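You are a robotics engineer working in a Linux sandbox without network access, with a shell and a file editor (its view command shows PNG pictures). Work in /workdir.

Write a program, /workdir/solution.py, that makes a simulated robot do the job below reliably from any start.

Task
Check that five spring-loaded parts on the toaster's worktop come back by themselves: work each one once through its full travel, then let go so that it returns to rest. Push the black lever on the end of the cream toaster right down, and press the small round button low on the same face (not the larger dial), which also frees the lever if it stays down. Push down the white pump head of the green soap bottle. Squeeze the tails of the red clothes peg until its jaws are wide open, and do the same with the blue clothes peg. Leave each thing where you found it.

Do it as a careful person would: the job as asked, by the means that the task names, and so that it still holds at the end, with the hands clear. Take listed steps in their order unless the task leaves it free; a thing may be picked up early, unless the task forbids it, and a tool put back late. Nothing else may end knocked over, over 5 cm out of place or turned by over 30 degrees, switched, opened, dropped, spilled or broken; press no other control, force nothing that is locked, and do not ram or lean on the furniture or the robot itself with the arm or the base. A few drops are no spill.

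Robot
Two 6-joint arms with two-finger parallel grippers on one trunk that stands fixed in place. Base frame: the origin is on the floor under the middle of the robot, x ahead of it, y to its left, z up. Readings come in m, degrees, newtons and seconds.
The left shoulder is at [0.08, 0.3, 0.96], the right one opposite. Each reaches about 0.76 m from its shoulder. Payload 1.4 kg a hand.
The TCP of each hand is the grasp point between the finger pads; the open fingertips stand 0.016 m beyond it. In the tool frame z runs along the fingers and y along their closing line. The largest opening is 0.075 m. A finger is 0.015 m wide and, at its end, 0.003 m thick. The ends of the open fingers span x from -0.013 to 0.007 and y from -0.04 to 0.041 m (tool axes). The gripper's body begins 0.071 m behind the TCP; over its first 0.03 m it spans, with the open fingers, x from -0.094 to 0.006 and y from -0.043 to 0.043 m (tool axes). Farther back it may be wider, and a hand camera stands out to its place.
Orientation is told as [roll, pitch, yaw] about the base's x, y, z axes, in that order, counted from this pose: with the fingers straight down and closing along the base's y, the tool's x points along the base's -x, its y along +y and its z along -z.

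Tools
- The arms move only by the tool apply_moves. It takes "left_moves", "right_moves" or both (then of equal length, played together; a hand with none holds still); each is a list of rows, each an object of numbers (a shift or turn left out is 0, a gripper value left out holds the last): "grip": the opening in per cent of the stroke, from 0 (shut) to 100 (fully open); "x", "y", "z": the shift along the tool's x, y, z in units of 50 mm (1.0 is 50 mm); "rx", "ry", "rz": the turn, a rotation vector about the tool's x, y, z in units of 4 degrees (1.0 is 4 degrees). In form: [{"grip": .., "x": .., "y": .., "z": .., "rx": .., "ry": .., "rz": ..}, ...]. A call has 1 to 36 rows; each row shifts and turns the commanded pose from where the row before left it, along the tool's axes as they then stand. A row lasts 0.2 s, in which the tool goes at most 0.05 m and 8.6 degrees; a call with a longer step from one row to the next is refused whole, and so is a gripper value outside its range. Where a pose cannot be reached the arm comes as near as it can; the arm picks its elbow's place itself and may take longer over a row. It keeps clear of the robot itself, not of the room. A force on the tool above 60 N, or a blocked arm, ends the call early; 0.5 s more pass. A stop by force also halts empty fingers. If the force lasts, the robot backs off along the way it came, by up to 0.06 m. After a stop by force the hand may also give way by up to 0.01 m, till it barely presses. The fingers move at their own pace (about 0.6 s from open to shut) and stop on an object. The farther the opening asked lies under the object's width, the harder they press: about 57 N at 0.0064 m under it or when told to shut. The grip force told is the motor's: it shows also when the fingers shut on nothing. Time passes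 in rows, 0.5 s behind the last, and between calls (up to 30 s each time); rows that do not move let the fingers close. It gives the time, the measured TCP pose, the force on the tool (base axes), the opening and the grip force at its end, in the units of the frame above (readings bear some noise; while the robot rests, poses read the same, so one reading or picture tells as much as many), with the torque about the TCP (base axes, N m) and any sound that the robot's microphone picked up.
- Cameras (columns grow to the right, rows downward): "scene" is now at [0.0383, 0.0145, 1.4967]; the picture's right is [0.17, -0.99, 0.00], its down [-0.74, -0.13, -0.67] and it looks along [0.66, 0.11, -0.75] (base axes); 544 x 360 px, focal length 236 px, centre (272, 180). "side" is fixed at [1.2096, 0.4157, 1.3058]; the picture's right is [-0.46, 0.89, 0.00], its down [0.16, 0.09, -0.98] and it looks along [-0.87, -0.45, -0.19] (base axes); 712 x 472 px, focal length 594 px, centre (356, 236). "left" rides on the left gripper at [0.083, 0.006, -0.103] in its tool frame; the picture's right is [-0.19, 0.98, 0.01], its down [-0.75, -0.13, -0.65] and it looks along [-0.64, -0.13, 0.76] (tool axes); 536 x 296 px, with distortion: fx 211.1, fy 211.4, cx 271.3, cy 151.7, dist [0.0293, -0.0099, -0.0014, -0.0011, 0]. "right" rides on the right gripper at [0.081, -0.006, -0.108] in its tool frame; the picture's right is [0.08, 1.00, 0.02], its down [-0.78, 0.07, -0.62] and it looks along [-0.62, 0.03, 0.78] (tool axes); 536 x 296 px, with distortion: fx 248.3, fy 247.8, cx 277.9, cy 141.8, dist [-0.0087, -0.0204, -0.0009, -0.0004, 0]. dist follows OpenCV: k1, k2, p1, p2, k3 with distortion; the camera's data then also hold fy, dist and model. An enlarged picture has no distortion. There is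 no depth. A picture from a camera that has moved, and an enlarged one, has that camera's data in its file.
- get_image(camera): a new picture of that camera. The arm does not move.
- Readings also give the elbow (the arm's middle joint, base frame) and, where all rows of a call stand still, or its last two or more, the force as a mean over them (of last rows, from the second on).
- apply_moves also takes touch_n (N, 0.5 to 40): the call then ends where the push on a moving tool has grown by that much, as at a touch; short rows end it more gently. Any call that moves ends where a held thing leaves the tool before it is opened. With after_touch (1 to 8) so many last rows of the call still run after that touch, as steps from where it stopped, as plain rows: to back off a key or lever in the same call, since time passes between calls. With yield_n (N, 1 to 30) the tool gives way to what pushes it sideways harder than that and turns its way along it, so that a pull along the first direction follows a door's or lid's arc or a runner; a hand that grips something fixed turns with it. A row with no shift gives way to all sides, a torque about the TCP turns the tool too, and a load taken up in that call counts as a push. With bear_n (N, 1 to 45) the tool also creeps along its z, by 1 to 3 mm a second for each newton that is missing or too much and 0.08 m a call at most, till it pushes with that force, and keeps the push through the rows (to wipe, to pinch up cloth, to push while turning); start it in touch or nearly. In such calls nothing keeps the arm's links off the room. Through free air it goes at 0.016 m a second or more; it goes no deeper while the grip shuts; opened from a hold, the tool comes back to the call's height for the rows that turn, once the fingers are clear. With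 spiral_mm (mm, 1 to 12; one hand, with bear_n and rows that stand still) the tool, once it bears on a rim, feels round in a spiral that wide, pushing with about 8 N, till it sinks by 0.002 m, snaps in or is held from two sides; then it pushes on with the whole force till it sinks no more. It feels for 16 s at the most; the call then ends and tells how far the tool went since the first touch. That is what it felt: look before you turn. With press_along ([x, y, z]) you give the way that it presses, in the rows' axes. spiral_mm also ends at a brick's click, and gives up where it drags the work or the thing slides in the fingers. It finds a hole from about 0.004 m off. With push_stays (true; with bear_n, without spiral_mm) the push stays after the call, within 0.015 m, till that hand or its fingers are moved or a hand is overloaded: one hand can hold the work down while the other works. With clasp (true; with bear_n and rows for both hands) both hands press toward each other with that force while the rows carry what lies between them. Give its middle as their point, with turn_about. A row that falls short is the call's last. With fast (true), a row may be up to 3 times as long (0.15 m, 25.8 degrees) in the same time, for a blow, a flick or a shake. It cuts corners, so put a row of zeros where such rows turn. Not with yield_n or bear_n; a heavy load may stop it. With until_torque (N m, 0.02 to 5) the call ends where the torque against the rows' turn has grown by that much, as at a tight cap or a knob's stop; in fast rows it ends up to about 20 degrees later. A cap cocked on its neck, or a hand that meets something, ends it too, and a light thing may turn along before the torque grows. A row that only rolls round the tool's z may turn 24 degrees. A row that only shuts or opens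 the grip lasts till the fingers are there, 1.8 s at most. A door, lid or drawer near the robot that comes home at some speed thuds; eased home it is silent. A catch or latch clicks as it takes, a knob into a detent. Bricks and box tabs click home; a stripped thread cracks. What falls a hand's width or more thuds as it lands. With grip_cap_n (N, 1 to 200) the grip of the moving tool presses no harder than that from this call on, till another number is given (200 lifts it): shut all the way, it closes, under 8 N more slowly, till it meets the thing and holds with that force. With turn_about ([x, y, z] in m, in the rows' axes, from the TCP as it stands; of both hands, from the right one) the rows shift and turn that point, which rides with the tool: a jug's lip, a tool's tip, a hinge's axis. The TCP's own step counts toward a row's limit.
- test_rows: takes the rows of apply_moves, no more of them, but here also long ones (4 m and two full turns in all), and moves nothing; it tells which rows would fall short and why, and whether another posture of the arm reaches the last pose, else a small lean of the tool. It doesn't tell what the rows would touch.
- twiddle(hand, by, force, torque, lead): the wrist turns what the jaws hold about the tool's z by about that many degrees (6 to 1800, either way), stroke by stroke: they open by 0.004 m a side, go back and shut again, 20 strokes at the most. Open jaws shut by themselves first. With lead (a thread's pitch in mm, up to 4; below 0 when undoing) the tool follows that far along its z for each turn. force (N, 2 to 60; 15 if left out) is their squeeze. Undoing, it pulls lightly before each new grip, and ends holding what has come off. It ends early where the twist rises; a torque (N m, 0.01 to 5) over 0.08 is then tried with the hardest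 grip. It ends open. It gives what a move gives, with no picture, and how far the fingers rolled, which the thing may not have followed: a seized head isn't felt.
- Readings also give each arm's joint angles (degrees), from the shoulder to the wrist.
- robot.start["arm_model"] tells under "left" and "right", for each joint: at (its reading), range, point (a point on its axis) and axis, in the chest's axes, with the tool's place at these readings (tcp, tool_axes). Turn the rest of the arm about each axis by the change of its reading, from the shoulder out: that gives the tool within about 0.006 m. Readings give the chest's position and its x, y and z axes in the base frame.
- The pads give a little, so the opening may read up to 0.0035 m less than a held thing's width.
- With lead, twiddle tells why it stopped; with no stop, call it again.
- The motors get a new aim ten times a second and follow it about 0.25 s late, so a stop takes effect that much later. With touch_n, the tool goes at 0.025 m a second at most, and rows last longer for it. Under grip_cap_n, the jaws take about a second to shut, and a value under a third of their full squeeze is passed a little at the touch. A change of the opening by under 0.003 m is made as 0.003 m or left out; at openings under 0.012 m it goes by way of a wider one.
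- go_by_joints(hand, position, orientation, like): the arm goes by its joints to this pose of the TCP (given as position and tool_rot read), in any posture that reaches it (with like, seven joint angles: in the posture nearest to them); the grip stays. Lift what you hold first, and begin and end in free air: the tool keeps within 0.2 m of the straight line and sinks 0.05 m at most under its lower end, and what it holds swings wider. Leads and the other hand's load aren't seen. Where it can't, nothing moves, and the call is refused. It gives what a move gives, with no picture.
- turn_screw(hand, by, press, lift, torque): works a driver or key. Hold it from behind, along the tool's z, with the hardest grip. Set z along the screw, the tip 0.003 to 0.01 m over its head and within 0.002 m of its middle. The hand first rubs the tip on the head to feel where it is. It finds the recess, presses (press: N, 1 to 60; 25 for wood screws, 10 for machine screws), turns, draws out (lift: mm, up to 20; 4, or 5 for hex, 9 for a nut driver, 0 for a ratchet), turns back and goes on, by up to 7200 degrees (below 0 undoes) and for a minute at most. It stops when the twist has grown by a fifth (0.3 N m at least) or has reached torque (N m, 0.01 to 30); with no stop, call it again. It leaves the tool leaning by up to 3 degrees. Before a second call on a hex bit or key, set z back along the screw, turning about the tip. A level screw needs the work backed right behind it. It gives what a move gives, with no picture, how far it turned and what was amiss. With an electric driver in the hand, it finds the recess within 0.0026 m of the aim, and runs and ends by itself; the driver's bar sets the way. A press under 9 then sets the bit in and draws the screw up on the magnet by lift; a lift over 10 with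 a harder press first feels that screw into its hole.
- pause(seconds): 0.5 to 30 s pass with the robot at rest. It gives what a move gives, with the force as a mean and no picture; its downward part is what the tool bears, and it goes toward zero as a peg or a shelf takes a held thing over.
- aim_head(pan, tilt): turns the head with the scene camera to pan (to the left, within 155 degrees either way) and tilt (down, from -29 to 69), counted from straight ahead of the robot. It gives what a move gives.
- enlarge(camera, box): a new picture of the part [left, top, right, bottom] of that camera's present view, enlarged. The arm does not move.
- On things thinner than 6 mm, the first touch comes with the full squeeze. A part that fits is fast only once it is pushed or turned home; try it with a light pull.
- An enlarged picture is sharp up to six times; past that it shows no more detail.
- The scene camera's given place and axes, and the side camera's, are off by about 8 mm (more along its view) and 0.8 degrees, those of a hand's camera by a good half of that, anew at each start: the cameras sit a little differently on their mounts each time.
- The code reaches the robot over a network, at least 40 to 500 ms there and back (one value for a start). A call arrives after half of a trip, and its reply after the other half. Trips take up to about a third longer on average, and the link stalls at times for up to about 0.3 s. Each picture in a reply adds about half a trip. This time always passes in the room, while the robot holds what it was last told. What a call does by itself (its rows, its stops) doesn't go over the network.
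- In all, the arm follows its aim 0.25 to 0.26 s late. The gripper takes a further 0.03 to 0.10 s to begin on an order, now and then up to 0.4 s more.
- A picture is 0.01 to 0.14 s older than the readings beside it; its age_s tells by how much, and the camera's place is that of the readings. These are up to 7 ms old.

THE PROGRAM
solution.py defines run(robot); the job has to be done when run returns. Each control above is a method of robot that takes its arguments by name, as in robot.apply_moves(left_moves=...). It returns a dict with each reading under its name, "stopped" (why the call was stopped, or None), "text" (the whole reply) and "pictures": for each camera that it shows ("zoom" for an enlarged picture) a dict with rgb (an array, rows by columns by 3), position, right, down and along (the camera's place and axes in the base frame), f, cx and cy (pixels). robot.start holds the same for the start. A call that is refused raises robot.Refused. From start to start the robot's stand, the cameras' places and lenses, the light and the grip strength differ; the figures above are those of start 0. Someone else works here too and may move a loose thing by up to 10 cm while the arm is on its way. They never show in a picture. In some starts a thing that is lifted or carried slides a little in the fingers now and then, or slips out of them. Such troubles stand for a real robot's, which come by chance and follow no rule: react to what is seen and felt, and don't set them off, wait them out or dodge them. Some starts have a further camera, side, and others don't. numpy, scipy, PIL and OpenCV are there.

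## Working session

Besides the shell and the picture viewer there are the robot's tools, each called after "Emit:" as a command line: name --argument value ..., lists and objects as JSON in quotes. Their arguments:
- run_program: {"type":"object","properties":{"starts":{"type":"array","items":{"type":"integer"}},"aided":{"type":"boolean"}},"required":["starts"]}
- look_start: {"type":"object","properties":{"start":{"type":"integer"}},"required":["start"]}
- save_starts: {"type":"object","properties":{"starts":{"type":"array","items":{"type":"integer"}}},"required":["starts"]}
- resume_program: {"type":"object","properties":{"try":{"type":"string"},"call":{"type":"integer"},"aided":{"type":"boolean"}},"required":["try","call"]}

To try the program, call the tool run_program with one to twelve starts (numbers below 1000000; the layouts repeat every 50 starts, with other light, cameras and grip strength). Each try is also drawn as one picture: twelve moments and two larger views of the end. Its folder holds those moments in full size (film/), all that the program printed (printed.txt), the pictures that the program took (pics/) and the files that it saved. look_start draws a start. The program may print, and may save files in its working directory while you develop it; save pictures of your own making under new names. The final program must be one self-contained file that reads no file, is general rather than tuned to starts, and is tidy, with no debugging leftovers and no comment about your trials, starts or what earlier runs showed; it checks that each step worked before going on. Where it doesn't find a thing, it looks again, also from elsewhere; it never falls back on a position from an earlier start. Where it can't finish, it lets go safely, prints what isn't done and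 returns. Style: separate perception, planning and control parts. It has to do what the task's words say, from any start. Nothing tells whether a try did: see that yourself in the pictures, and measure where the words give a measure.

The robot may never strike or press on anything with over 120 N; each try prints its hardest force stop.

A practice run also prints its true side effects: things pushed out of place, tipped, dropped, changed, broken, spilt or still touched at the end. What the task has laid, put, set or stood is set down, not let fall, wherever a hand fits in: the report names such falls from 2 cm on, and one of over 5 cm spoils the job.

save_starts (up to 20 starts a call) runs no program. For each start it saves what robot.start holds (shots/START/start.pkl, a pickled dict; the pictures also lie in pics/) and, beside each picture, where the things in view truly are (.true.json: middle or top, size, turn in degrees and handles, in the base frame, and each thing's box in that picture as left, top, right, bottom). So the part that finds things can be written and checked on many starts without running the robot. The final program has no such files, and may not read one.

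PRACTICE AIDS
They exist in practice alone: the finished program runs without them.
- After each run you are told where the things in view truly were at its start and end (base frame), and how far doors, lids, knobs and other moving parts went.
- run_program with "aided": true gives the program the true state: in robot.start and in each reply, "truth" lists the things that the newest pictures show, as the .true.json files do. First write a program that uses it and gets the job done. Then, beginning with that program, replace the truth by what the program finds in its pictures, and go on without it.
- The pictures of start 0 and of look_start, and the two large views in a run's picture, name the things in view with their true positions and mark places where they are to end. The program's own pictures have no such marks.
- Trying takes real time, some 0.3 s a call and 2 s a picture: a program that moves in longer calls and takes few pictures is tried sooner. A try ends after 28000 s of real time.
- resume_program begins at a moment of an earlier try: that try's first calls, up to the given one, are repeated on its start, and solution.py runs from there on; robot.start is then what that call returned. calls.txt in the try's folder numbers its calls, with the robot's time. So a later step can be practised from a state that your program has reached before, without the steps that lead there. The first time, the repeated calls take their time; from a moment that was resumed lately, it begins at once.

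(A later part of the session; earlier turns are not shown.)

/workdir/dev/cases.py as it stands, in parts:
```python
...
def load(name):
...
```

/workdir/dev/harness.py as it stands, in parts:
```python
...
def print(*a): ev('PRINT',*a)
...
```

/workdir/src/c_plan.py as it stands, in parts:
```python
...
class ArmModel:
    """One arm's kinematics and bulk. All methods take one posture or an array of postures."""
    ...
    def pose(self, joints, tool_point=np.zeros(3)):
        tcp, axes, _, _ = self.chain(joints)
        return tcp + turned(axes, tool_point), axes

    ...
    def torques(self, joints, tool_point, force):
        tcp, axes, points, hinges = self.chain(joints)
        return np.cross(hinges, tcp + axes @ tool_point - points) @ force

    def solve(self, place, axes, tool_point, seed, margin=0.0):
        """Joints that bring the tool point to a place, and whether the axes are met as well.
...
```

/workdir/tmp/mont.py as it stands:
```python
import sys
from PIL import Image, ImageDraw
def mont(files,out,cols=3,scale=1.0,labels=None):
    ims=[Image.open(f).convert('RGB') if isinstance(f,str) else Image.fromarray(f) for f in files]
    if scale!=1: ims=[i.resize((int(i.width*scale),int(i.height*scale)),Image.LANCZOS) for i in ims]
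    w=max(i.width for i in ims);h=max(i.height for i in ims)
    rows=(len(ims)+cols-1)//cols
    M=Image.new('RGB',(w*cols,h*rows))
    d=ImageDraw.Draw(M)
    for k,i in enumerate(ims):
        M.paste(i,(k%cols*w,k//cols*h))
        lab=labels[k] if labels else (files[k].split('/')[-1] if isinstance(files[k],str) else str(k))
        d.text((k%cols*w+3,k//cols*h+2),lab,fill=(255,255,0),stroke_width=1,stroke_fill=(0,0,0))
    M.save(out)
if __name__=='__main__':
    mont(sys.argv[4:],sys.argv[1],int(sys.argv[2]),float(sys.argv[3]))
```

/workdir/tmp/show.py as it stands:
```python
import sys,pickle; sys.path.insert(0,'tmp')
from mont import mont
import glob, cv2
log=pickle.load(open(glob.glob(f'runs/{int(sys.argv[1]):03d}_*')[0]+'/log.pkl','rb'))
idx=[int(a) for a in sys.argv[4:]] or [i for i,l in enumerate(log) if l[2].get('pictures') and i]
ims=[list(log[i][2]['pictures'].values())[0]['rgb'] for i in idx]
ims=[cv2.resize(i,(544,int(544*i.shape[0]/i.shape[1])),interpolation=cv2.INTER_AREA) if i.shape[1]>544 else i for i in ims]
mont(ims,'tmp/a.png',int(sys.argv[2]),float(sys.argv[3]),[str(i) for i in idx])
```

```bash
cd /workdir && python3 tmp/show.py 9 3 1 45 >/dev/null 2>&1; ls runs | tail -2
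```

```text
010_start9
011_start9
```

```bash
cd /workdir && python3 - <<'E'
exec(open('/workdir/dev/common.py').read())
d='runs/009_start9'; log=pickle.load(open(d+'/log.pkl','rb')); D=pickle.load(open(d+'/fits.pkl','rb'))[1]
m=ArmModel(log[0][2],'left'); i,s,_,aim,mot,_=[x for x in D if x[0]==108][0]
p,R=m.pose(aim); q=aim
for dz in np.arange(0.04,.36,.03):
    q,ok=m.solve(p-dz*UP,R,np.zeros(3),q); print(round(dz,2),(q/DEG).round(1),ok)
for q in ([22.2,13.6,98.8,-0.7,100.9,-72.0],[22.6,11.8,111.6,-19.9,101.1,-72.8],[22.9,12.8,122.8,-48.7,100.9,-74.9]):
    print(q,(m.torques(np.array(q)*DEG,np.array([0,0,.016]),-17*UP)/Arm.STIFFNESS/DEG).round(1))
E
```

```text
0.04 [ 21.8  19.4  79.   37.2  98.6 -69.7] True
0.07 [ 21.8  19.1  86.1  30.3  98.6 -69.7] True
0.1 [ 21.8  19.7  92.2  23.7  98.6 -69.7] True
0.13 [ 21.8  21.   97.4  17.2  98.6 -69.7] True
0.16 [ 21.8  23.  101.7  10.9  98.6 -69.7] True
0.19 [ 21.8  25.6 105.3   4.7  98.6 -69.7] True
0.22 [ 21.8  28.9 108.1  -1.4  98.6 -69.7] True
0.25 [ 21.8  32.8 110.1  -7.3  98.6 -69.7] True
0.28 [ 21.8  37.2 111.3 -12.9  98.6 -69.7] True
0.31 [ 21.8  42.  111.8 -18.2  98.6 -69.7] True
0.34 [ 21.8  47.2 111.5 -23.1  98.6 -69.7] True
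[22.2, 13.6, 98.8, -0.7, 100.9, -72.0] [ 0.   6.5  5.7 21.7 -2.7  3.9]
[22.6, 11.8, 111.6, -19.9, 101.1, -72.8] [ 0.   6.4  5.8 22.9 -1.7  4. ]
[22.9, 12.8, 122.8, -48.7, 100.9, -74.9] [ 0.   6.3  5.6 23.9  0.4  4.1]
```

```bash
cd /workdir && ls && wc -l src/* dev/* && cat src/a_shapes.py
```

```text
dev
pics
runs
shots
solution.py
src
src_v1
start0
tmp
  216 src/a_shapes.py
  251 src/b_percept.py
  244 src/c_plan.py
  229 src/d_control.py
  128 src/e_job.py
    2 dev/build.sh
   25 dev/cases.py
   33 dev/collect.py
   62 dev/common.py
   35 dev/e1.py
   43 dev/e2.py
   26 dev/e3.py
    3 dev/evs.sh
   48 dev/explib.py
   20 dev/fingers.py
   13 dev/fingers2.py
    6 dev/fittest.py
   94 dev/harness.py
   63 dev/kin.py
   11 dev/ov.py
   23 dev/plantest.py
   12 dev/reft.py
   23 dev/reft2.py
   11 dev/surveytest.py
    8 dev/xlib.py
 1629 total
"""Works the toaster lever, its button, the soap pump and two clothes pegs once each.

The head camera finds each thing. The hand camera then fits the thing's shape, which also
tells how far the arm truly lies from its readings. The joints are soft, so a part is pressed
by aiming the joints past their place by just the angles that give the wanted force.

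Parts: geometry, shapes, perception, planning, control, the job. Units: m, rad, N.
"""
import itertools
from dataclasses import dataclass

import cv2
import numpy as np
from scipy.linalg import block_diag
from scipy.spatial.transform import Rotation

# ------------------------------------------------------------------------------ geometry

DEG = np.pi / 180
X_AXIS, Y_AXIS, UP = np.eye(3)
FINGERS_DOWN = np.diag([-1.0, 1.0, -1.0])


class Setback(Exception):
    """A step did not work out; it may be tried again after a new look."""


def unit(vectors):
    return vectors / np.linalg.norm(vectors, axis=-1, keepdims=True)


def rotation(axis, angles):
    """Rotation matrices about one axis, for one angle or an array of them."""
    cross = np.cross(np.eye(3), axis)
    angles = np.asarray(angles, float)[..., None, None]
    return np.eye(3) + np.sin(angles) * cross + (1 - np.cos(angles)) * (cross @ cross)


def rotation_vector(matrices):
    vectors = Rotation.from_matrix(matrices.reshape(-1, 3, 3)).as_rotvec()
    return vectors.reshape(matrices.shape[:-1])


def turned(matrices, vectors):
    return np.einsum("...ij,...j->...i", matrices, vectors)


def hand_axes(heading, lean, roll=0.0, tip_over=0.0):
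    """Tool axes: fingers leaning from straight down toward a heading, tipped sideways, rolled."""
    return (rotation(UP, heading) @ rotation(X_AXIS, tip_over) @ rotation(-Y_AXIS, lean)
            @ FINGERS_DOWN @ rotation(UP, roll))


def grid(*values):
    """All combinations of the values, one in a row; for three pairs, the corners of a box."""
    return np.array(list(itertools.product(*values)), float)


def rounded_box(xs, ys, zs, radius):
    corners = grid(*[(low + radius, high - radius) for low, high in (xs, ys, zs)])
    ball = np.array([unit(d) for d in grid(*[(-1, 0, 1)] * 3) if d.any()])
    return (corners[:, None] + radius * ball).reshape(-1, 3)


def lathed(profile):
    """Points of a round solid about z, from (radius, height) pairs."""
    angles = np.arange(0, 360, 12) * DEG
    return np.array([(r * np.cos(a), r * np.sin(a), z) for r, z in profile for a in angles])


def box_distance(points, corners):
    outside = np.maximum(corners.min(0) - points, points - corners.max(0))
    return np.linalg.norm(np.maximum(outside, 0), axis=-1) + np.minimum(outside.max(-1), 0)


# -------------------------------------------------------------------------------- shapes

PLACE, HEIGHT, YAW, SCALE, TRAVEL = slice(0, 3), 2, 3, 4, 5


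class Thing:
    """A thing on the worktop. Its state is x, y, z, yaw, scale and its sprung part's travel."""

    RESTS = (0.0,)
    SIZES = (1.0,)
    CRISP_SHARE = 0.6

    def __init__(self, name, *colours):
        self.name, self.colours = name, colours
        self.state = None

    def to_base(self, points, state=None):
        state = self.state if state is None else state
        return state[PLACE] + state[SCALE] * np.asarray(points) @ rotation(UP, state[YAW]).T

    def to_local(self, points):
        return (points - self.state[PLACE]) @ rotation(UP, self.state[YAW]) / self.state[SCALE]

    def forward(self):
        return rotation(UP, self.state[YAW])[:, 0]

    def corners(self, state=None):
        """Points all round its coloured pieces, in the base frame."""
        state = self.state if state is None else state
        return self.to_base(np.vstack(sum(self.layers(state[TRAVEL]), [])), state)

    def marks(self, travel):
        """A few points from each of its coloured pieces, in the base frame."""
        pieces = sum(self.layers(travel), [])
        return self.to_base(np.vstack([piece[::len(piece) // 8] for piece in pieces]))

    def distance(self, points):
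        local = self.to_local(points)
        return np.min([box_distance(local, block) for block in self.blocks()], axis=0)

    def blocks(self):
        return self.layers(self.state[TRAVEL])[0]

    def layers(self, travel):
        """For each of its colours, the convex pieces that show it."""
        raise NotImplementedError


class Toaster(Thing):
    """Origin on the worktop under the middle of the end face; x points into the toaster."""

    STROKE = 0.076
    RESTS = (0.0, STROKE)
    BODY = grid((0, 0.27), (-0.085, 0.085), (0, 0.19))
    SLOT = np.vstack([grid((-0.0012, -0.0006), (-0.0035, 0.0035), [0.0724]),
                      grid((-0.0012, 0.0037), (-0.0035, 0.0035), [0.16])])
    LEVER = rounded_box((-0.0247, -0.0036), (-0.0165, 0.0165), (0.1527, 0.163), 0.003)
    BUTTON = lathed([(0.0054, -0.004), (0.0064, -0.003), (0.0064, 0)])[:, ::-1] + (0, 0.03, 0.038)
    DIAL = lathed([(0.0111, -0.01), (0.0117, -0.001)])[:, ::-1] + (0, -0.03, 0.038)
    LEVER_TOP = np.array([-0.015, 0, 0.163])
    BUTTON_FACE = np.array([-0.004, 0.03, 0.038])
    BLOB_MIDDLES = (BUTTON.mean(0), DIAL.mean(0))
    BLOB_AREA = (0.5e-4, 10e-4)
    YAWS = np.arange(-100, 61, 8) * DEG
    SPREAD = (0.02, 0.02, 0.02, 6 * DEG, 0, 0.002)

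    def layers(self, travel):
        return [[self.SLOT, self.LEVER - travel * UP, self.BUTTON, self.DIAL]]

    def blocks(self):
        return super().blocks() + [self.BODY]


class Bottle(Thing):
    """Origin under the middle of the bottle; x points along the spout."""

    STROKE = 0.016
    RADIUS, TOP = 0.032, 0.135
    BODY = lathed([(0.03, 0), (0.0315, 0.004), (RADIUS, 0.105), (0.0303, 0.1105), (0.013, 0.1245)])
    COLLAR = lathed([(0.013, 0.12), (0.013, TOP)])
    HEAD = rounded_box((-0.014, 0.05), (-0.012, 0.012), (0.1585, 0.1705), 0.004)
    HEAD_TOP = np.array([0.002, 0, 0.1705])
    BLOB_MIDDLES = (np.array([0, 0, 0.07]),)
    BLOB_AREA = (15e-4, 120e-4)
    YAWS = (0.0,)
    SPREAD = (0.02, 0.02, 0.02, 6 * DEG, 0, 0.003)
    CRISP_SHARE = 0.42

    def layers(self, travel):
        return [[self.BODY, self.COLLAR], [self.HEAD - travel * UP]]

    def distance(self, points):
        local = self.to_local(points)
        section = np.stack([np.hypot(local[..., 0], local[..., 1]), local[..., 2]], axis=-1)
        body = box_distance(section, grid((-self.RADIUS, self.RADIUS), (0, self.TOP)))
        return np.minimum(body, box_distance(local, self.HEAD))


class Peg(Thing):
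    """Origin under the pivot; x points to the tails."""

    STROKE = 16 * DEG
    TAIL, TAIL_WIDTH, THICKNESS = 0.038, 0.018, 0.0095
    HALF = np.array([(x, y, z) for z in (0, 0.0095) for x, y in [
        (-0.034, 0), (-0.034, 0.004), (0.038, 0.009), (0.038, 0.0065), (0, 0.0011)]])
    BLOB_MIDDLES = (np.array([0.003, 0, 0.005]),)
    BLOB_AREA = (2e-4, 20e-4)
    YAWS = np.arange(0, 360, 10) * DEG
    SIZES = (0.94, 1.02, 1.1)
    SPREAD = (0.02, 0.02, 0, 4 * DEG, 0.03, 2 * DEG)

    def layers(self, travel):
        half = self.HALF @ rotation(UP, travel / 2)
        return [[half, half * (1, -1, 1)]]


# The gripper in its tool frame; y of a finger counts from its pad.
FINGER_END = np.vstack([grid((-0.006, 0.0055), (0.0002, 0.0028), [0.0148]),
                        grid((-0.028, 0.0058), (0.0004, 0.0072), [-0.0112])])
FINGER_ROOT = np.vstack([FINGER_END[4:], grid((-0.094, 0.006), (0, 0.028), [-0.058, -0.07])])
GRIPPER_BODY = grid((-0.094, 0.006), (-0.045, 0.045), (-0.087, -0.066))
PAD_EDGE = np.vstack([np.linspace(a, b, 20) for a, b in itertools.pairwise(
    [(0.007, 0, -0.01), (0.007, 0, 0.016), (-0.006, 0, 0.016), (-0.022, 0, -0.003)])])
FULL_GAP = 0.075

# Balls (x, y, z, radius) that cover a finger, its end first, and the rest of the gripper.
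FINGER_BALLS = np.array([(0.003, 0.001, 0.012, 0.004), (-0.006, 0.001, 0.011, 0.004),
                         (0, 0.004, -0.02, 0.007), (-0.025, 0.004, -0.017, 0.006),
                         (-0.003, 0.011, -0.042, 0.01), (-0.045, 0.008, -0.038, 0.009),
                         (-0.002, 0.02, -0.063, 0.009), (-0.045, 0.02, -0.06, 0.009),
                         (-0.07, 0.015, -0.055, 0.009), (-0.087, 0.018, -0.063, 0.009)])
BODY_BALLS = np.vstack([grid((-0.004, -0.044, -0.084), (-0.033, 0, 0.033), [-0.077], [0.012]),
                        grid([-0.044], [0], (-0.11, -0.14, -0.175), [0.034]),
                        [(-0.08, 0, -0.1, 0.02)]])


def both_fingers(points, gap):
    outer = points + (0, gap / 2, 0)
    return [outer, outer * (1, -1, 1)]
```

```bash
cd /workdir && cat src/b_percept.py
```

```text
# ---------------------------------------------------------------------------- perception

class View:
    """A picture with its pinhole camera."""

    def __init__(self, picture):
        self.rgb = np.asarray(picture["rgb"], np.float32)
        self.size = np.array(self.rgb.shape[1::-1])
        self.origin = np.array(picture["position"], float)
        self.axes = np.column_stack([picture[key] for key in ("right", "down", "along")])
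        self.focal = picture["f"]
        self.centre = np.array([picture["cx"], picture["cy"]]) - 0.5
        self.tones = {}

    def project(self, points, camera=None):
        """Pixels of points; camera is (origin, axes) where it differs from the picture's data."""
        origin, axes = camera or (self.origin, self.axes)
        seen = (points - origin) @ axes
        return self.centre + self.focal * seen[..., :2] / np.maximum(seen[..., 2:], 0.01)

    def draw(self, thing, state, camera=None):
        """The pixels of the thing's pieces, layer by layer."""
        return [[self.project(thing.to_base(piece, state), camera) for piece in layer]
                for layer in thing.layers(state[TRAVEL])]

    def on_level(self, pixel, height):
        ray = self.axes @ np.append((pixel - self.centre) / self.focal, 1)
        return self.origin + ray * (height - self.origin[2]) / min(ray[2], -1e-3)

    def box_round(self, pixels, margin):
        """A box in the picture's own proportions that holds the pixels, for an enlargement."""
        low = np.clip(pixels.min(0) - margin, 0, self.size)
        high = np.clip(pixels.max(0) + margin, 0, self.size)
        half = self.size / 2 * np.clip(((high - low) / self.size).max(), 1 / 6, 1)
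        middle = np.clip((low + high) / 2, half, self.size - half)
        return [int(round(v)) for v in np.concatenate([middle - half, middle + half])]

    def tone(self, colour):
        """How much each pixel is of that colour, from about 0 to 1, whatever the light."""
        if colour not in self.tones:
            rgb = cv2.GaussianBlur(self.rgb, (0, 0), 0.7)
            bright = rgb.max(-1)
            light = cv2.morphologyEx(bright, cv2.MORPH_CLOSE, np.ones((121, 121), np.uint8))
            light = cv2.blur(np.maximum(light, 0.7 * np.percentile(bright, 80)), (41, 41)) + 1
            red, green, blue = np.moveaxis(rgb, -1, 0) / light
            self.tones = {"black": np.clip(1.3 - 1.6 * bright / light, 0, 1),
                          "white": rgb.min(-1) / light,
                          "red": np.clip(2.4 * excess(red, green), 0, 1),
                          "green": np.clip(0.3 + 4.5 * excess(green, np.maximum(red, blue)), -0.3, 1),
                          "blue": np.clip(0.55 + 2.2 * excess(blue, red), -0.2, 1)}
        return self.tones[colour]


def excess(channel, other):
    return (channel - other) / (channel + other + 0.1)


def paint(size, shapes):
    """A mask of the convex hulls of sets of pixels."""
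    mask = np.zeros(tuple(size[::-1]), np.uint8)
    for pixels in shapes:
        hull = cv2.convexHull(np.round(pixels * 8).astype(np.int32))
        cv2.fillConvexPoly(mask, hull, 1, shift=3)
    return mask


def sample(image, pixels):
    pixels = np.asarray(pixels, np.float32)
    return cv2.remap(image, pixels[..., 0], pixels[..., 1], cv2.INTER_LINEAR,
                     borderMode=cv2.BORDER_REPLICATE)


def best_shifts(tone, candidates, reach, grain=1):
    """For each set of shapes, the best contrast across its outline within reach pixels, and where.

    grain is the number of pixels by which the shapes may miss the edges and still count.
    """
    tone = cv2.resize(tone, None, fx=1 / grain, fy=1 / grain, interpolation=cv2.INTER_AREA)
    size, reach, found = np.array(tone.shape[::-1]), int(reach / grain), []
    for shapes in candidates:
        shapes = [(shape + 0.5) / grain - 0.5 for shape in shapes]
        low = np.clip(np.vstack(shapes).min(0), -reach, size).astype(int) - 8
        high = np.clip(np.vstack(shapes).max(0), 0, size + reach).astype(int) + 9
        mask = paint(high - low, [shape - low for shape in shapes]).astype(np.float32)
        pattern = cv2.GaussianBlur(mask, (0, 0), 1) - cv2.GaussianBlur(mask, (0, 0), 3)
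        window = cv2.getRectSubPix(tone, tuple(map(int, high - low + 2 * reach)),
                                   tuple(map(float, (low + high - 1) / 2)))
        _, score, _, corner = cv2.minMaxLoc(cv2.matchTemplate(window, pattern, cv2.TM_CCORR))
        found.append((score / ((pattern * mask).sum() + 1), grain * (np.array(corner) - reach)))
    return tuple(map(np.array, zip(*found)))


def outline(shapes, hidden):
    """Points along the visible outline of overlapping convex shapes.

    Gives the matrix that makes these points from the shapes' stacked pixels, and their normals.
    """
    pixels, size = np.vstack(shapes), np.array(hidden.shape[::-1])
    firsts = np.cumsum([0] + [len(shape) for shape in shapes])
    blends, normals = [], []
    for first, shape in zip(firsts, shapes):
        corners = first + cv2.convexHull(shape.astype(np.float32), returnPoints=False).ravel()
        following = np.roll(corners, -1)
        sides = pixels[following] - pixels[corners]
        ends = np.cumsum(np.append(0, np.linalg.norm(sides, axis=1)))
        along = np.arange(0.5, ends[-1], max(2.5, ends[-1] / 300))
        share, side = np.modf(np.interp(along, ends, np.arange(len(ends))))
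        side, rows = side.astype(int), np.arange(len(along))
        blend = np.zeros((len(along), len(pixels)))
        blend[rows, corners[side]] = 1 - share
        blend[rows, following[side]] = share
        blends.append(blend)
        normals.append(unit(sides[side])[:, ::-1] * (1, -1))
    blend, normals = np.vstack(blends), np.vstack(normals)
    beside = np.round(blend @ pixels + 2.5 * normals).astype(int)
    keep = ((beside > 5) & (beside < size - 6)).all(1)
    covered = paint(size, shapes) | hidden
    keep[keep] = covered[beside[keep, 1], beside[keep, 0]] == 0
    return blend[keep], normals[keep]


def nearest_edges(tone, points, normals, reach):
    """How far along each normal the tone falls most steeply, and whether it clearly does."""
    if not len(points):
        return np.zeros(0), np.zeros(0, bool)
    steps = np.arange(-reach - 1.5, reach + 1.6, 0.5)
    profiles = sample(tone, points[:, None] + steps[:, None] * normals[:, None])
    falls, steps = profiles[:, :-4] - profiles[:, 4:], steps[2:-2]
    best = 1 + (falls * np.exp(-0.7 * (steps / reach) ** 2))[:, 1:-1].argmax(1)
    before, peak, after = (falls[np.arange(len(best)), best + k] for k in (-1, 0, 1))
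    fraction = np.clip((after - before) / np.maximum(4 * peak - 2 * (before + after), 1e-6), -1, 1)
    return steps[best] + 0.5 * fraction, peak > 0.1


def match_outline(tones, layers, hidden, reach):
    """The outline of layers of shapes, the last in front, and how it misses their tones' edges."""
    parts = []
    for tone, shapes in zip(tones[::-1], layers[::-1]):
        blend, normals = outline(shapes, hidden)
        parts.append((blend, normals, *nearest_edges(tone, blend @ np.vstack(shapes), normals, reach)))
        hidden = hidden | cv2.dilate(paint(hidden.shape[::-1], shapes), np.ones((5, 5)))
    blends, *rest = zip(*parts[::-1])
    return block_diag(*blends), *map(np.concatenate, rest)


def fit_outline(tones, draw, guess, spread, reach, grain, hidden=None):
    """Adjusts numbers till the layers that draw(numbers) gives lie on the edges of their tones.

    spread tells how far each number may well be from the guess, and reach by how many pixels
    the shapes may be off. Gives the numbers and the share of the outline that met an edge.
    """
    hidden = np.zeros(tones[0].shape, np.uint8) if hidden is None else hidden
    free = np.diag(spread)[np.asarray(spread) > 0]

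    def pixels(change):
        return np.vstack(sum(draw(guess + change @ free), []))

    def settle(change, shift):
        for search in np.geomspace(3 + 4 * grain, 2.5, 9):
            layers = [[shape + shift for shape in layer] for layer in draw(guess + change @ free)]
            blend, normals, misses, clear = match_outline(tones, layers, hidden, search)
            if len(normals) < 25:
                return guess, 0.0
            weights = clear / (1 + (3 * misses / search) ** 2) * min(1.0, 100 / len(misses))
            moves = np.array([pixels(change + 0.01 * way) for way in np.eye(len(free))])
            slopes = (blend @ (moves - pixels(change)) * normals).sum(-1) / 0.01
            change = change + np.linalg.solve(slopes * weights @ slopes.T + np.eye(len(free)),
                                              slopes * weights @ (misses + normals @ shift) - change)
            shift = np.zeros(2)
        return guess + change @ free, np.mean(clear & (np.abs(misses) < 2))

    changes = np.random.default_rng(0).normal(size=(20 * grain, len(free)))
    changes[0] = 0
    visible = np.where(hidden, np.median(tones[0]), tones[0])
    scores, shifts = best_shifts(visible, [draw(numbers)[0] for numbers in guess + changes @ free],
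                                 reach, grain)
    return max((settle(changes[i], shifts[i]) for i in np.argsort(-scores)[:grain]),
               key=lambda fit: fit[1])


def fit_in_view(view, thing, guess, reach):
    """The best fit in a picture by the head camera, from each of the sizes the thing comes in."""
    tones = [view.tone(colour) for colour in thing.colours]
    guesses = np.tile(guess, (len(thing.SIZES), 1))
    guesses[:, SCALE] = thing.SIZES
    return max((fit_outline(tones, lambda state: view.draw(thing, state), each, thing.SPREAD,
                            reach, 1 + reach // 20) for each in guesses), key=lambda fit: fit[1])


def likely_states(view, thing, worktop):
    """States that put the thing on blobs of its colour within the arms' reach, the best first."""
    tone = view.tone(thing.colours[0])
    coloured = tone > np.median(tone) + 0.42
    _, _, stats, middles = cv2.connectedComponentsWithStats(coloured.astype(np.uint8))
    found = []
    for area, pixel in zip(stats[1:, cv2.CC_STAT_AREA], middles[1:]):
        spots = [view.on_level(pixel, worktop + middle[2]) for middle in thing.BLOB_MIDDLES]
        pixel_size = (spots[0] - view.origin) @ view.axes[:, 2] / view.focal
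        if np.hypot(*spots[0][:2]) > 0.9 or not (
                thing.BLOB_AREA[0] < area * pixel_size ** 2 < thing.BLOB_AREA[1]):
            continue
        states = [np.append(spot - rotation(UP, yaw) @ middle, (yaw, 1, travel))
                  for spot, middle in zip(spots, thing.BLOB_MIDDLES)
                  for yaw in thing.YAWS for travel in thing.RESTS]
        scores, _ = best_shifts(tone, [view.draw(thing, state)[0] for state in states],
                                2 + area ** 0.5 / 5)
        found += [(scores[i], states[i]) for i in np.argsort(-scores)[:2]]
    return [state for score, state in sorted(found, key=lambda pair: -pair[0])[:6] if score > 0.08]


def with_spout(view, bottle, guess):
    """A bottle's state with the yaw in which its white head points."""
    state, _ = fit_outline([view.tone("green")], lambda numbers: view.draw(bottle, numbers)[:1],
                           guess, (0.02, 0.02, 0.01, 0, 0, 0), 12, 1)
    states = np.tile(state, (60, 1))
    states[:, YAW] = np.arange(0, 360, 6) * DEG
    scores, _ = best_shifts(view.tone("white"), [view.draw(bottle, each)[1] for each in states], 2)
    return states[scores.argmax()]


def sightings(view, thing, worktop):
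    """States in which the thing fits an overview picture, the best first."""
    guesses = likely_states(view, thing, worktop)
    if isinstance(thing, Bottle):
        guesses = [with_spout(view, thing, guess) for guess in guesses]
    fits = sorted((fit_in_view(view, thing, guess, 12) for guess in guesses), key=lambda fit: -fit[1])
    return [state for state, met in fits[:2] if met > thing.CRISP_SHARE]


def fit_mount(view, mount, gap):
    """The hand camera's true place on the tool, from the fingertips that it sees."""
    (origin, axes), tone = mount, view.tone("black")

    def draw(place, piece=None):
        fingers = both_fingers(FINGER_END if piece is None else piece, gap)
        return [view.project(finger, (place, axes)) for finger in fingers]
    _, shifts = best_shifts(tone, [draw(origin) + draw(origin, FINGER_ROOT)], 60, 3)
    origin = origin - axes[:, :2] @ shifts[0] * (-origin @ axes[:, 2]) / view.focal
    for grain in (3, 1, 1):
        hidden = cv2.dilate(paint(view.size, draw(origin, FINGER_ROOT)), np.ones((11, 11)))
        origin, met = fit_outline([tone], lambda place: [draw(place)], origin, [0.005] * 3, 0,
                                  grain, hidden)
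    return (origin, axes), met


def gripper_mask(view, mount, gap):
    pieces = both_fingers(FINGER_END, gap) + both_fingers(FINGER_ROOT, gap) + [GRIPPER_BODY]
    mask = paint(view.size, [view.project(piece, mount) for piece in pieces])
    return cv2.dilate(mask, np.ones((2 * int(view.focal / 100) + 3,) * 2, np.uint8))
```

```bash
cd /workdir && cat src/c_plan.py
```

```text
# ------------------------------------------------------------------------------ planning

ELBOW, WRIST = 2, 3


class ArmModel:
    """One arm's kinematics and bulk. All methods take one posture or an array of postures."""

    STRAIGHTEST_ELBOW = 26 * DEG

    def __init__(self, start, side):
        data = start["arm_model"][side]
        chest, chest_axes = np.array(start["chest position"]), np.array(start["chest axes"])
        self.used = [i for i, axis in enumerate(data["axis"]) if any(axis)]
        self.reference = np.array(data["at"])[self.used] * DEG
        self.points = chest + np.array(data["point"])[self.used] @ chest_axes
        self.hinges = unit(np.array(data["axis"])[self.used] @ chest_axes)
        self.tcp, self.axes = read_pose(start, side)
        self.low, self.high = (np.array(data["range"])[self.used] + (2, -2)).T * DEG
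        self.low[ELBOW] = self.STRAIGHTEST_ELBOW
        self.wide_view = View(start["pictures"][side])
        self.mount = ((self.wide_view.origin - self.tcp) @ self.axes,
                      self.axes.T @ self.wide_view.axes)

    def chain(self, joints):
        """The TCP, the tool's axes, and a point and the direction of each joint's axis."""
        turn, shift, points, hinges = np.eye(3), np.zeros(joints.shape[:-1] + (3,)), [], []
        for i, (point, hinge) in enumerate(zip(self.points, self.hinges)):
            points.append(turn @ point + shift)
            turn = turn @ rotation(hinge, joints[..., i] - self.reference[i])
            hinges.append(turn @ hinge)
            shift = points[-1] - turn @ point
        return turn @ self.tcp + shift, turn @ self.axes, np.stack(points, -2), np.stack(hinges, -2)

    def pose(self, joints, tool_point=np.zeros(3)):
        tcp, axes, _, _ = self.chain(joints)
        return tcp + turned(axes, tool_point), axes

    def camera(self, joints):
        origin, axes = self.pose(joints, self.mount[0])
        return origin, axes @ self.mount[1]

    def torques(self, joints, tool_point, force):
        tcp, axes, points, hinges = self.chain(joints)
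        return np.cross(hinges, tcp + axes @ tool_point - points) @ force

    def solve(self, place, axes, tool_point, seed, margin=0.0):
        """Joints that bring the tool point to a place, and whether the axes are met as well.

        At the end of the reach the axes give way before the place does.
        """
        joints = np.broadcast_to(seed, axes.shape[:-2] + (6,))
        low, high = self.low + margin, self.high - margin
        for weight in np.geomspace(0.3, 0.02, 24):
            tcp, now, points, hinges = self.chain(joints)
            point = tcp + turned(now, tool_point)
            miss, twist = place - point, rotation_vector(axes @ np.swapaxes(now, -1, -2))
            slopes = np.concatenate([np.cross(hinges, point[..., None, :] - points),
                                     weight * hinges], -1)
            error = np.concatenate([miss, weight * twist], -1)[..., None]
            for _ in range(2):
                normal = slopes @ np.swapaxes(slopes, -1, -2) + (0.05 * weight) ** 2 * np.eye(6)
                step = np.linalg.solve(normal, slopes @ error)[..., 0]
                stuck = ((joints <= low) & (step < 0)) | ((joints >= high) & (step > 0))
                slopes = slopes * ~stuck[..., None]
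            step /= np.maximum(1, np.abs(step).max(-1, keepdims=True) / 0.4)
            joints = np.clip(joints + step, low, high)
        met = (np.linalg.norm(miss, axis=-1) < 0.001) & (np.linalg.norm(twist, axis=-1) < DEG)
        return joints, met

    def balls(self, joints, gap):
        """Centres and radii of balls that cover hand and forearm; the first four: fingertips."""
        fingers = np.stack(both_fingers(FINGER_BALLS[:, :3], gap), 1).reshape(-1, 3)
        housing = self.mount[0] - 0.013 * self.mount[1][:, 2]
        stalk = np.linspace(housing, (-0.015, 0, housing[2]), 6)
        tcp, axes, points, hinges = self.chain(joints)
        hand = np.vstack([fingers, BODY_BALLS[:, :3], stalk]) @ np.swapaxes(axes, -1, -2)
        elbow, wrist, motor = points[..., 2, :], points[..., 3, :], points[..., 4, :]
        motor = motor + 0.6 * hinges[..., 4, :] * (
            (motor - wrist) * hinges[..., 4, :]).sum(-1, keepdims=True)
        links = [motor] + [wrist + share * (elbow - wrist) for share in (0, 0.25, 0.5)]
        radii = np.concatenate([np.repeat(FINGER_BALLS[:, 3], 2), BODY_BALLS[:, 3],
                                [0.019] + [0.008] * 5, [0.04] * 4])
        return np.concatenate([tcp[..., None, :] + hand, np.stack(links, -2)], -2), radii

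    def share_in_view(self, joints, points, gap):
        """How much of the points the hand camera would show beside the fingers."""
        view, (origin, axes) = self.wide_view, self.camera(joints)
        clear = 1.0 - gripper_mask(view, self.mount, gap).astype(np.float32)
        clear = cv2.blur(np.pad(clear[12:-12, 12:-12], 12), (15, 15))
        return sample(clear, view.project(points, (origin[..., None, :], axes))).mean(-1)


def read_pose(readings, side):
    turn = Rotation.from_euler("xyz", readings[side + "_tool_rot"], degrees=True).as_matrix()
    return np.array(readings[side + "_position"]), turn @ FINGERS_DOWN


class Worktop:
    """What is known of the worktop and of the things on it."""

    USUAL_HEIGHT = 0.9

    def __init__(self):
        self.height = self.USUAL_HEIGHT
        self.toaster = Toaster("toaster", "black")
        self.bottle = Bottle("soap bottle", "green", "white")
        self.pegs = [Peg("red peg", "red"), Peg("blue peg", "blue")]
        self.things = [self.toaster, self.bottle, *self.pegs]

    def clearance(self, model, joints, gap, target=None):
        """The room round the arm. Near a target, the fingertips may touch it and the worktop."""
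        centres, radii = model.balls(joints, gap)
        room = centres[..., 2] - self.height
        if target is not None:
            room = np.minimum(room, target.distance(centres))
            room[..., :4] = np.inf
            room[..., 4:8] += 0.012
        for thing in self.things:
            if thing is not target and thing.state is not None:
                room = np.minimum(room, thing.distance(centres))
        return (room - radii).min(-1)


@dataclass
class Contact:
    """Where a thing is to be touched, with the ways in which the hand might be held for it."""
    thing: Thing
    spot: np.ndarray        # in the thing's frame
    direction: np.ndarray   # of the last move, in the thing's frame
    stroke: float
    gap: float
    axes: np.ndarray
    tool_points: np.ndarray
    costs: np.ndarray


@dataclass
class Approach:
    """One way of making a contact. Its places follow what is known of the thing."""
    contact: Contact
    axes: np.ndarray
    tool_point: np.ndarray
    standoff: np.ndarray = None     # from the contact to the place for the first look

    def direction(self):
        return rotation(UP, self.contact.thing.state[YAW]) @ self.contact.direction

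    def place(self, short_by=0.0):
        return self.contact.thing.to_base(self.contact.spot) - short_by * self.direction()

    def lookout(self):
        return self.place() + self.standoff


def pressing_contact(thing, spot, direction, stroke):
    """Ways to press with the end of the shut fingers."""
    heading, lean, roll = grid(range(-60, 41, 10), range(30, 86, 5), range(-90, 91, 15)).T * DEG
    axes = hand_axes(heading, lean, roll)
    push = (rotation(UP, thing.state[YAW]) @ direction) @ axes
    leading = np.exp(push @ PAD_EDGE.T / 0.001)
    tool_points = leading @ PAD_EDGE / leading.sum(1, keepdims=True)
    costs = 4 * (1 - push[:, 2]) ** 2 + 4 * np.minimum(push[:, 0], 0) ** 2 + push[:, 1] ** 4
    return Contact(thing, spot, direction, stroke, 0.0, axes, tool_points, costs)


def pinching_contact(peg, overlap):
    """Ways to stand the fingers beside a peg so that they cover only the ends of its tails."""
    flip, askew, lean, tip_over = grid((0, 180), range(-15, 16, 5), range(-28, 45, 4),
                                       range(-20, 21, 4)).T * DEG
    axes = hand_axes(peg.state[YAW] + flip + askew, lean, tip_over=tip_over)
    in_peg = rotation(UP, -peg.state[YAW]) @ axes
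    edge = PAD_EDGE @ np.swapaxes(in_peg, -1, -2)
    lowest = edge[..., 2].min(1)
    beside = edge[..., 2] < lowest[:, None] + peg.THICKNESS
    inmost = edge[np.arange(len(edge)), np.where(beside, edge[..., 0], np.inf).argmin(1)]
    tool_points = turned(np.swapaxes(in_peg, -1, -2), np.column_stack([inmost[:, :2], lowest]))
    costs = (askew / DEG / 10) ** 2 + (tip_over / DEG / 7) ** 2 + ((lean / DEG - 15) / 30) ** 2
    spot = (peg.TAIL - overlap / peg.state[SCALE]) * X_AXIS
    return Contact(peg, spot, -UP, 0.0, peg.TAIL_WIDTH + 0.016, axes, tool_points, costs)


def shortfall(value, wanted):
    return np.maximum(1 - value / wanted, 0) ** 2


def best_approach(worktop, model, seed, contact):
    """The cost, the approach and its lookout posture that suit an arm best."""
    thing, every = contact.thing, Approach(contact, contact.axes, contact.tool_points)
    costs, joints = contact.costs.copy(), np.tile(seed, (len(contact.costs), 1))
    for depth in (contact.stroke, -0.02):
        left = np.flatnonzero(np.isfinite(costs))
        if not len(left):
            return np.inf, None, None
        joints[left], met = model.solve(every.place(-depth), contact.axes[left],
                                        contact.tool_points[left], joints[left], margin=6 * DEG)
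        room = worktop.clearance(model, joints[left], contact.gap, thing)
        marks = thing.marks(thing.state[TRAVEL] + max(depth, 0))
        costs[left] += np.where(met & (room > 0.005), 8 * shortfall(room, 0.025), np.inf)
        costs[left] += 3 * shortfall(model.share_in_view(joints[left], marks, contact.gap), 1)
        if contact.stroke:
            costs += 4 * shortfall(model.high[WRIST] - joints[:, WRIST], 40 * DEG)
    plans = []
    for i in np.argsort(costs)[:5]:
        approach = Approach(contact, contact.axes[i], contact.tool_points[i])
        cost, approach.standoff, posture = best_lookout(worktop, model, joints[i], approach)
        plans.append((costs[i] + cost, approach, posture))
    return min(plans, key=lambda plan: plan[0])


def best_lookout(worktop, model, near, approach):
    """The cost, standoff and posture of a place well clear of all from which the thing is seen."""
    contact, across = approach.contact, np.linspace(-0.05, 0.05, 5)
    standoffs = grid(across, across, (0.02, 0.04, 0.07)) - 0.03 * approach.direction()
    joints, met = model.solve(approach.place() + standoffs,
                              np.tile(approach.axes, (len(standoffs), 1, 1)), approach.tool_point,
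                              near, margin=6 * DEG)
    marks = contact.thing.marks(contact.thing.state[TRAVEL])
    costs = (12 * shortfall(worktop.clearance(model, joints, contact.gap), 0.055)
             + 12 * shortfall(worktop.clearance(model, (joints + near) / 2, contact.gap), 0.025)
             + 3 * shortfall(model.share_in_view(joints, marks, contact.gap), 1)
             + 5 * np.linalg.norm(standoffs, axis=1) + 0.5 * ~met)
    best = costs.argmin()
    return costs[best], standoffs[best], joints[best]


def route(worktop, model, start, goal, gap):
    """Postures along a smooth curve from start to goal, bowed away from what is in between."""
    share = np.linspace(0, 1, 30)[:, None]
    bows = np.zeros((1, 6))
    for count, size in ((150, 20), (80, 8)):
        jitter = np.random.default_rng(0).normal(0, size * DEG, (count, 6))
        bows = np.vstack([bows, bows + jitter])
        paths = start + share * (goal - start) + 4 * share * (1 - share) * bows[:, None]
        paths = np.clip(paths, np.min([model.low + 5 * DEG, start, goal], 0),
                        np.max([model.high - 5 * DEG, start, goal], 0))
        room = worktop.clearance(model, paths, gap)
        best = (100 * (np.maximum(1 - room / 0.06, 0) ** 3).mean(1) + (bows ** 2).sum(1)).argmin()
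        bows = bows[[best]]
    if room[best].min() < min(0.015, room[best, 0] - 0.004, room[best, -1] - 0.004):
        raise Setback("no clear way for the arm")
    return paths[best]
```

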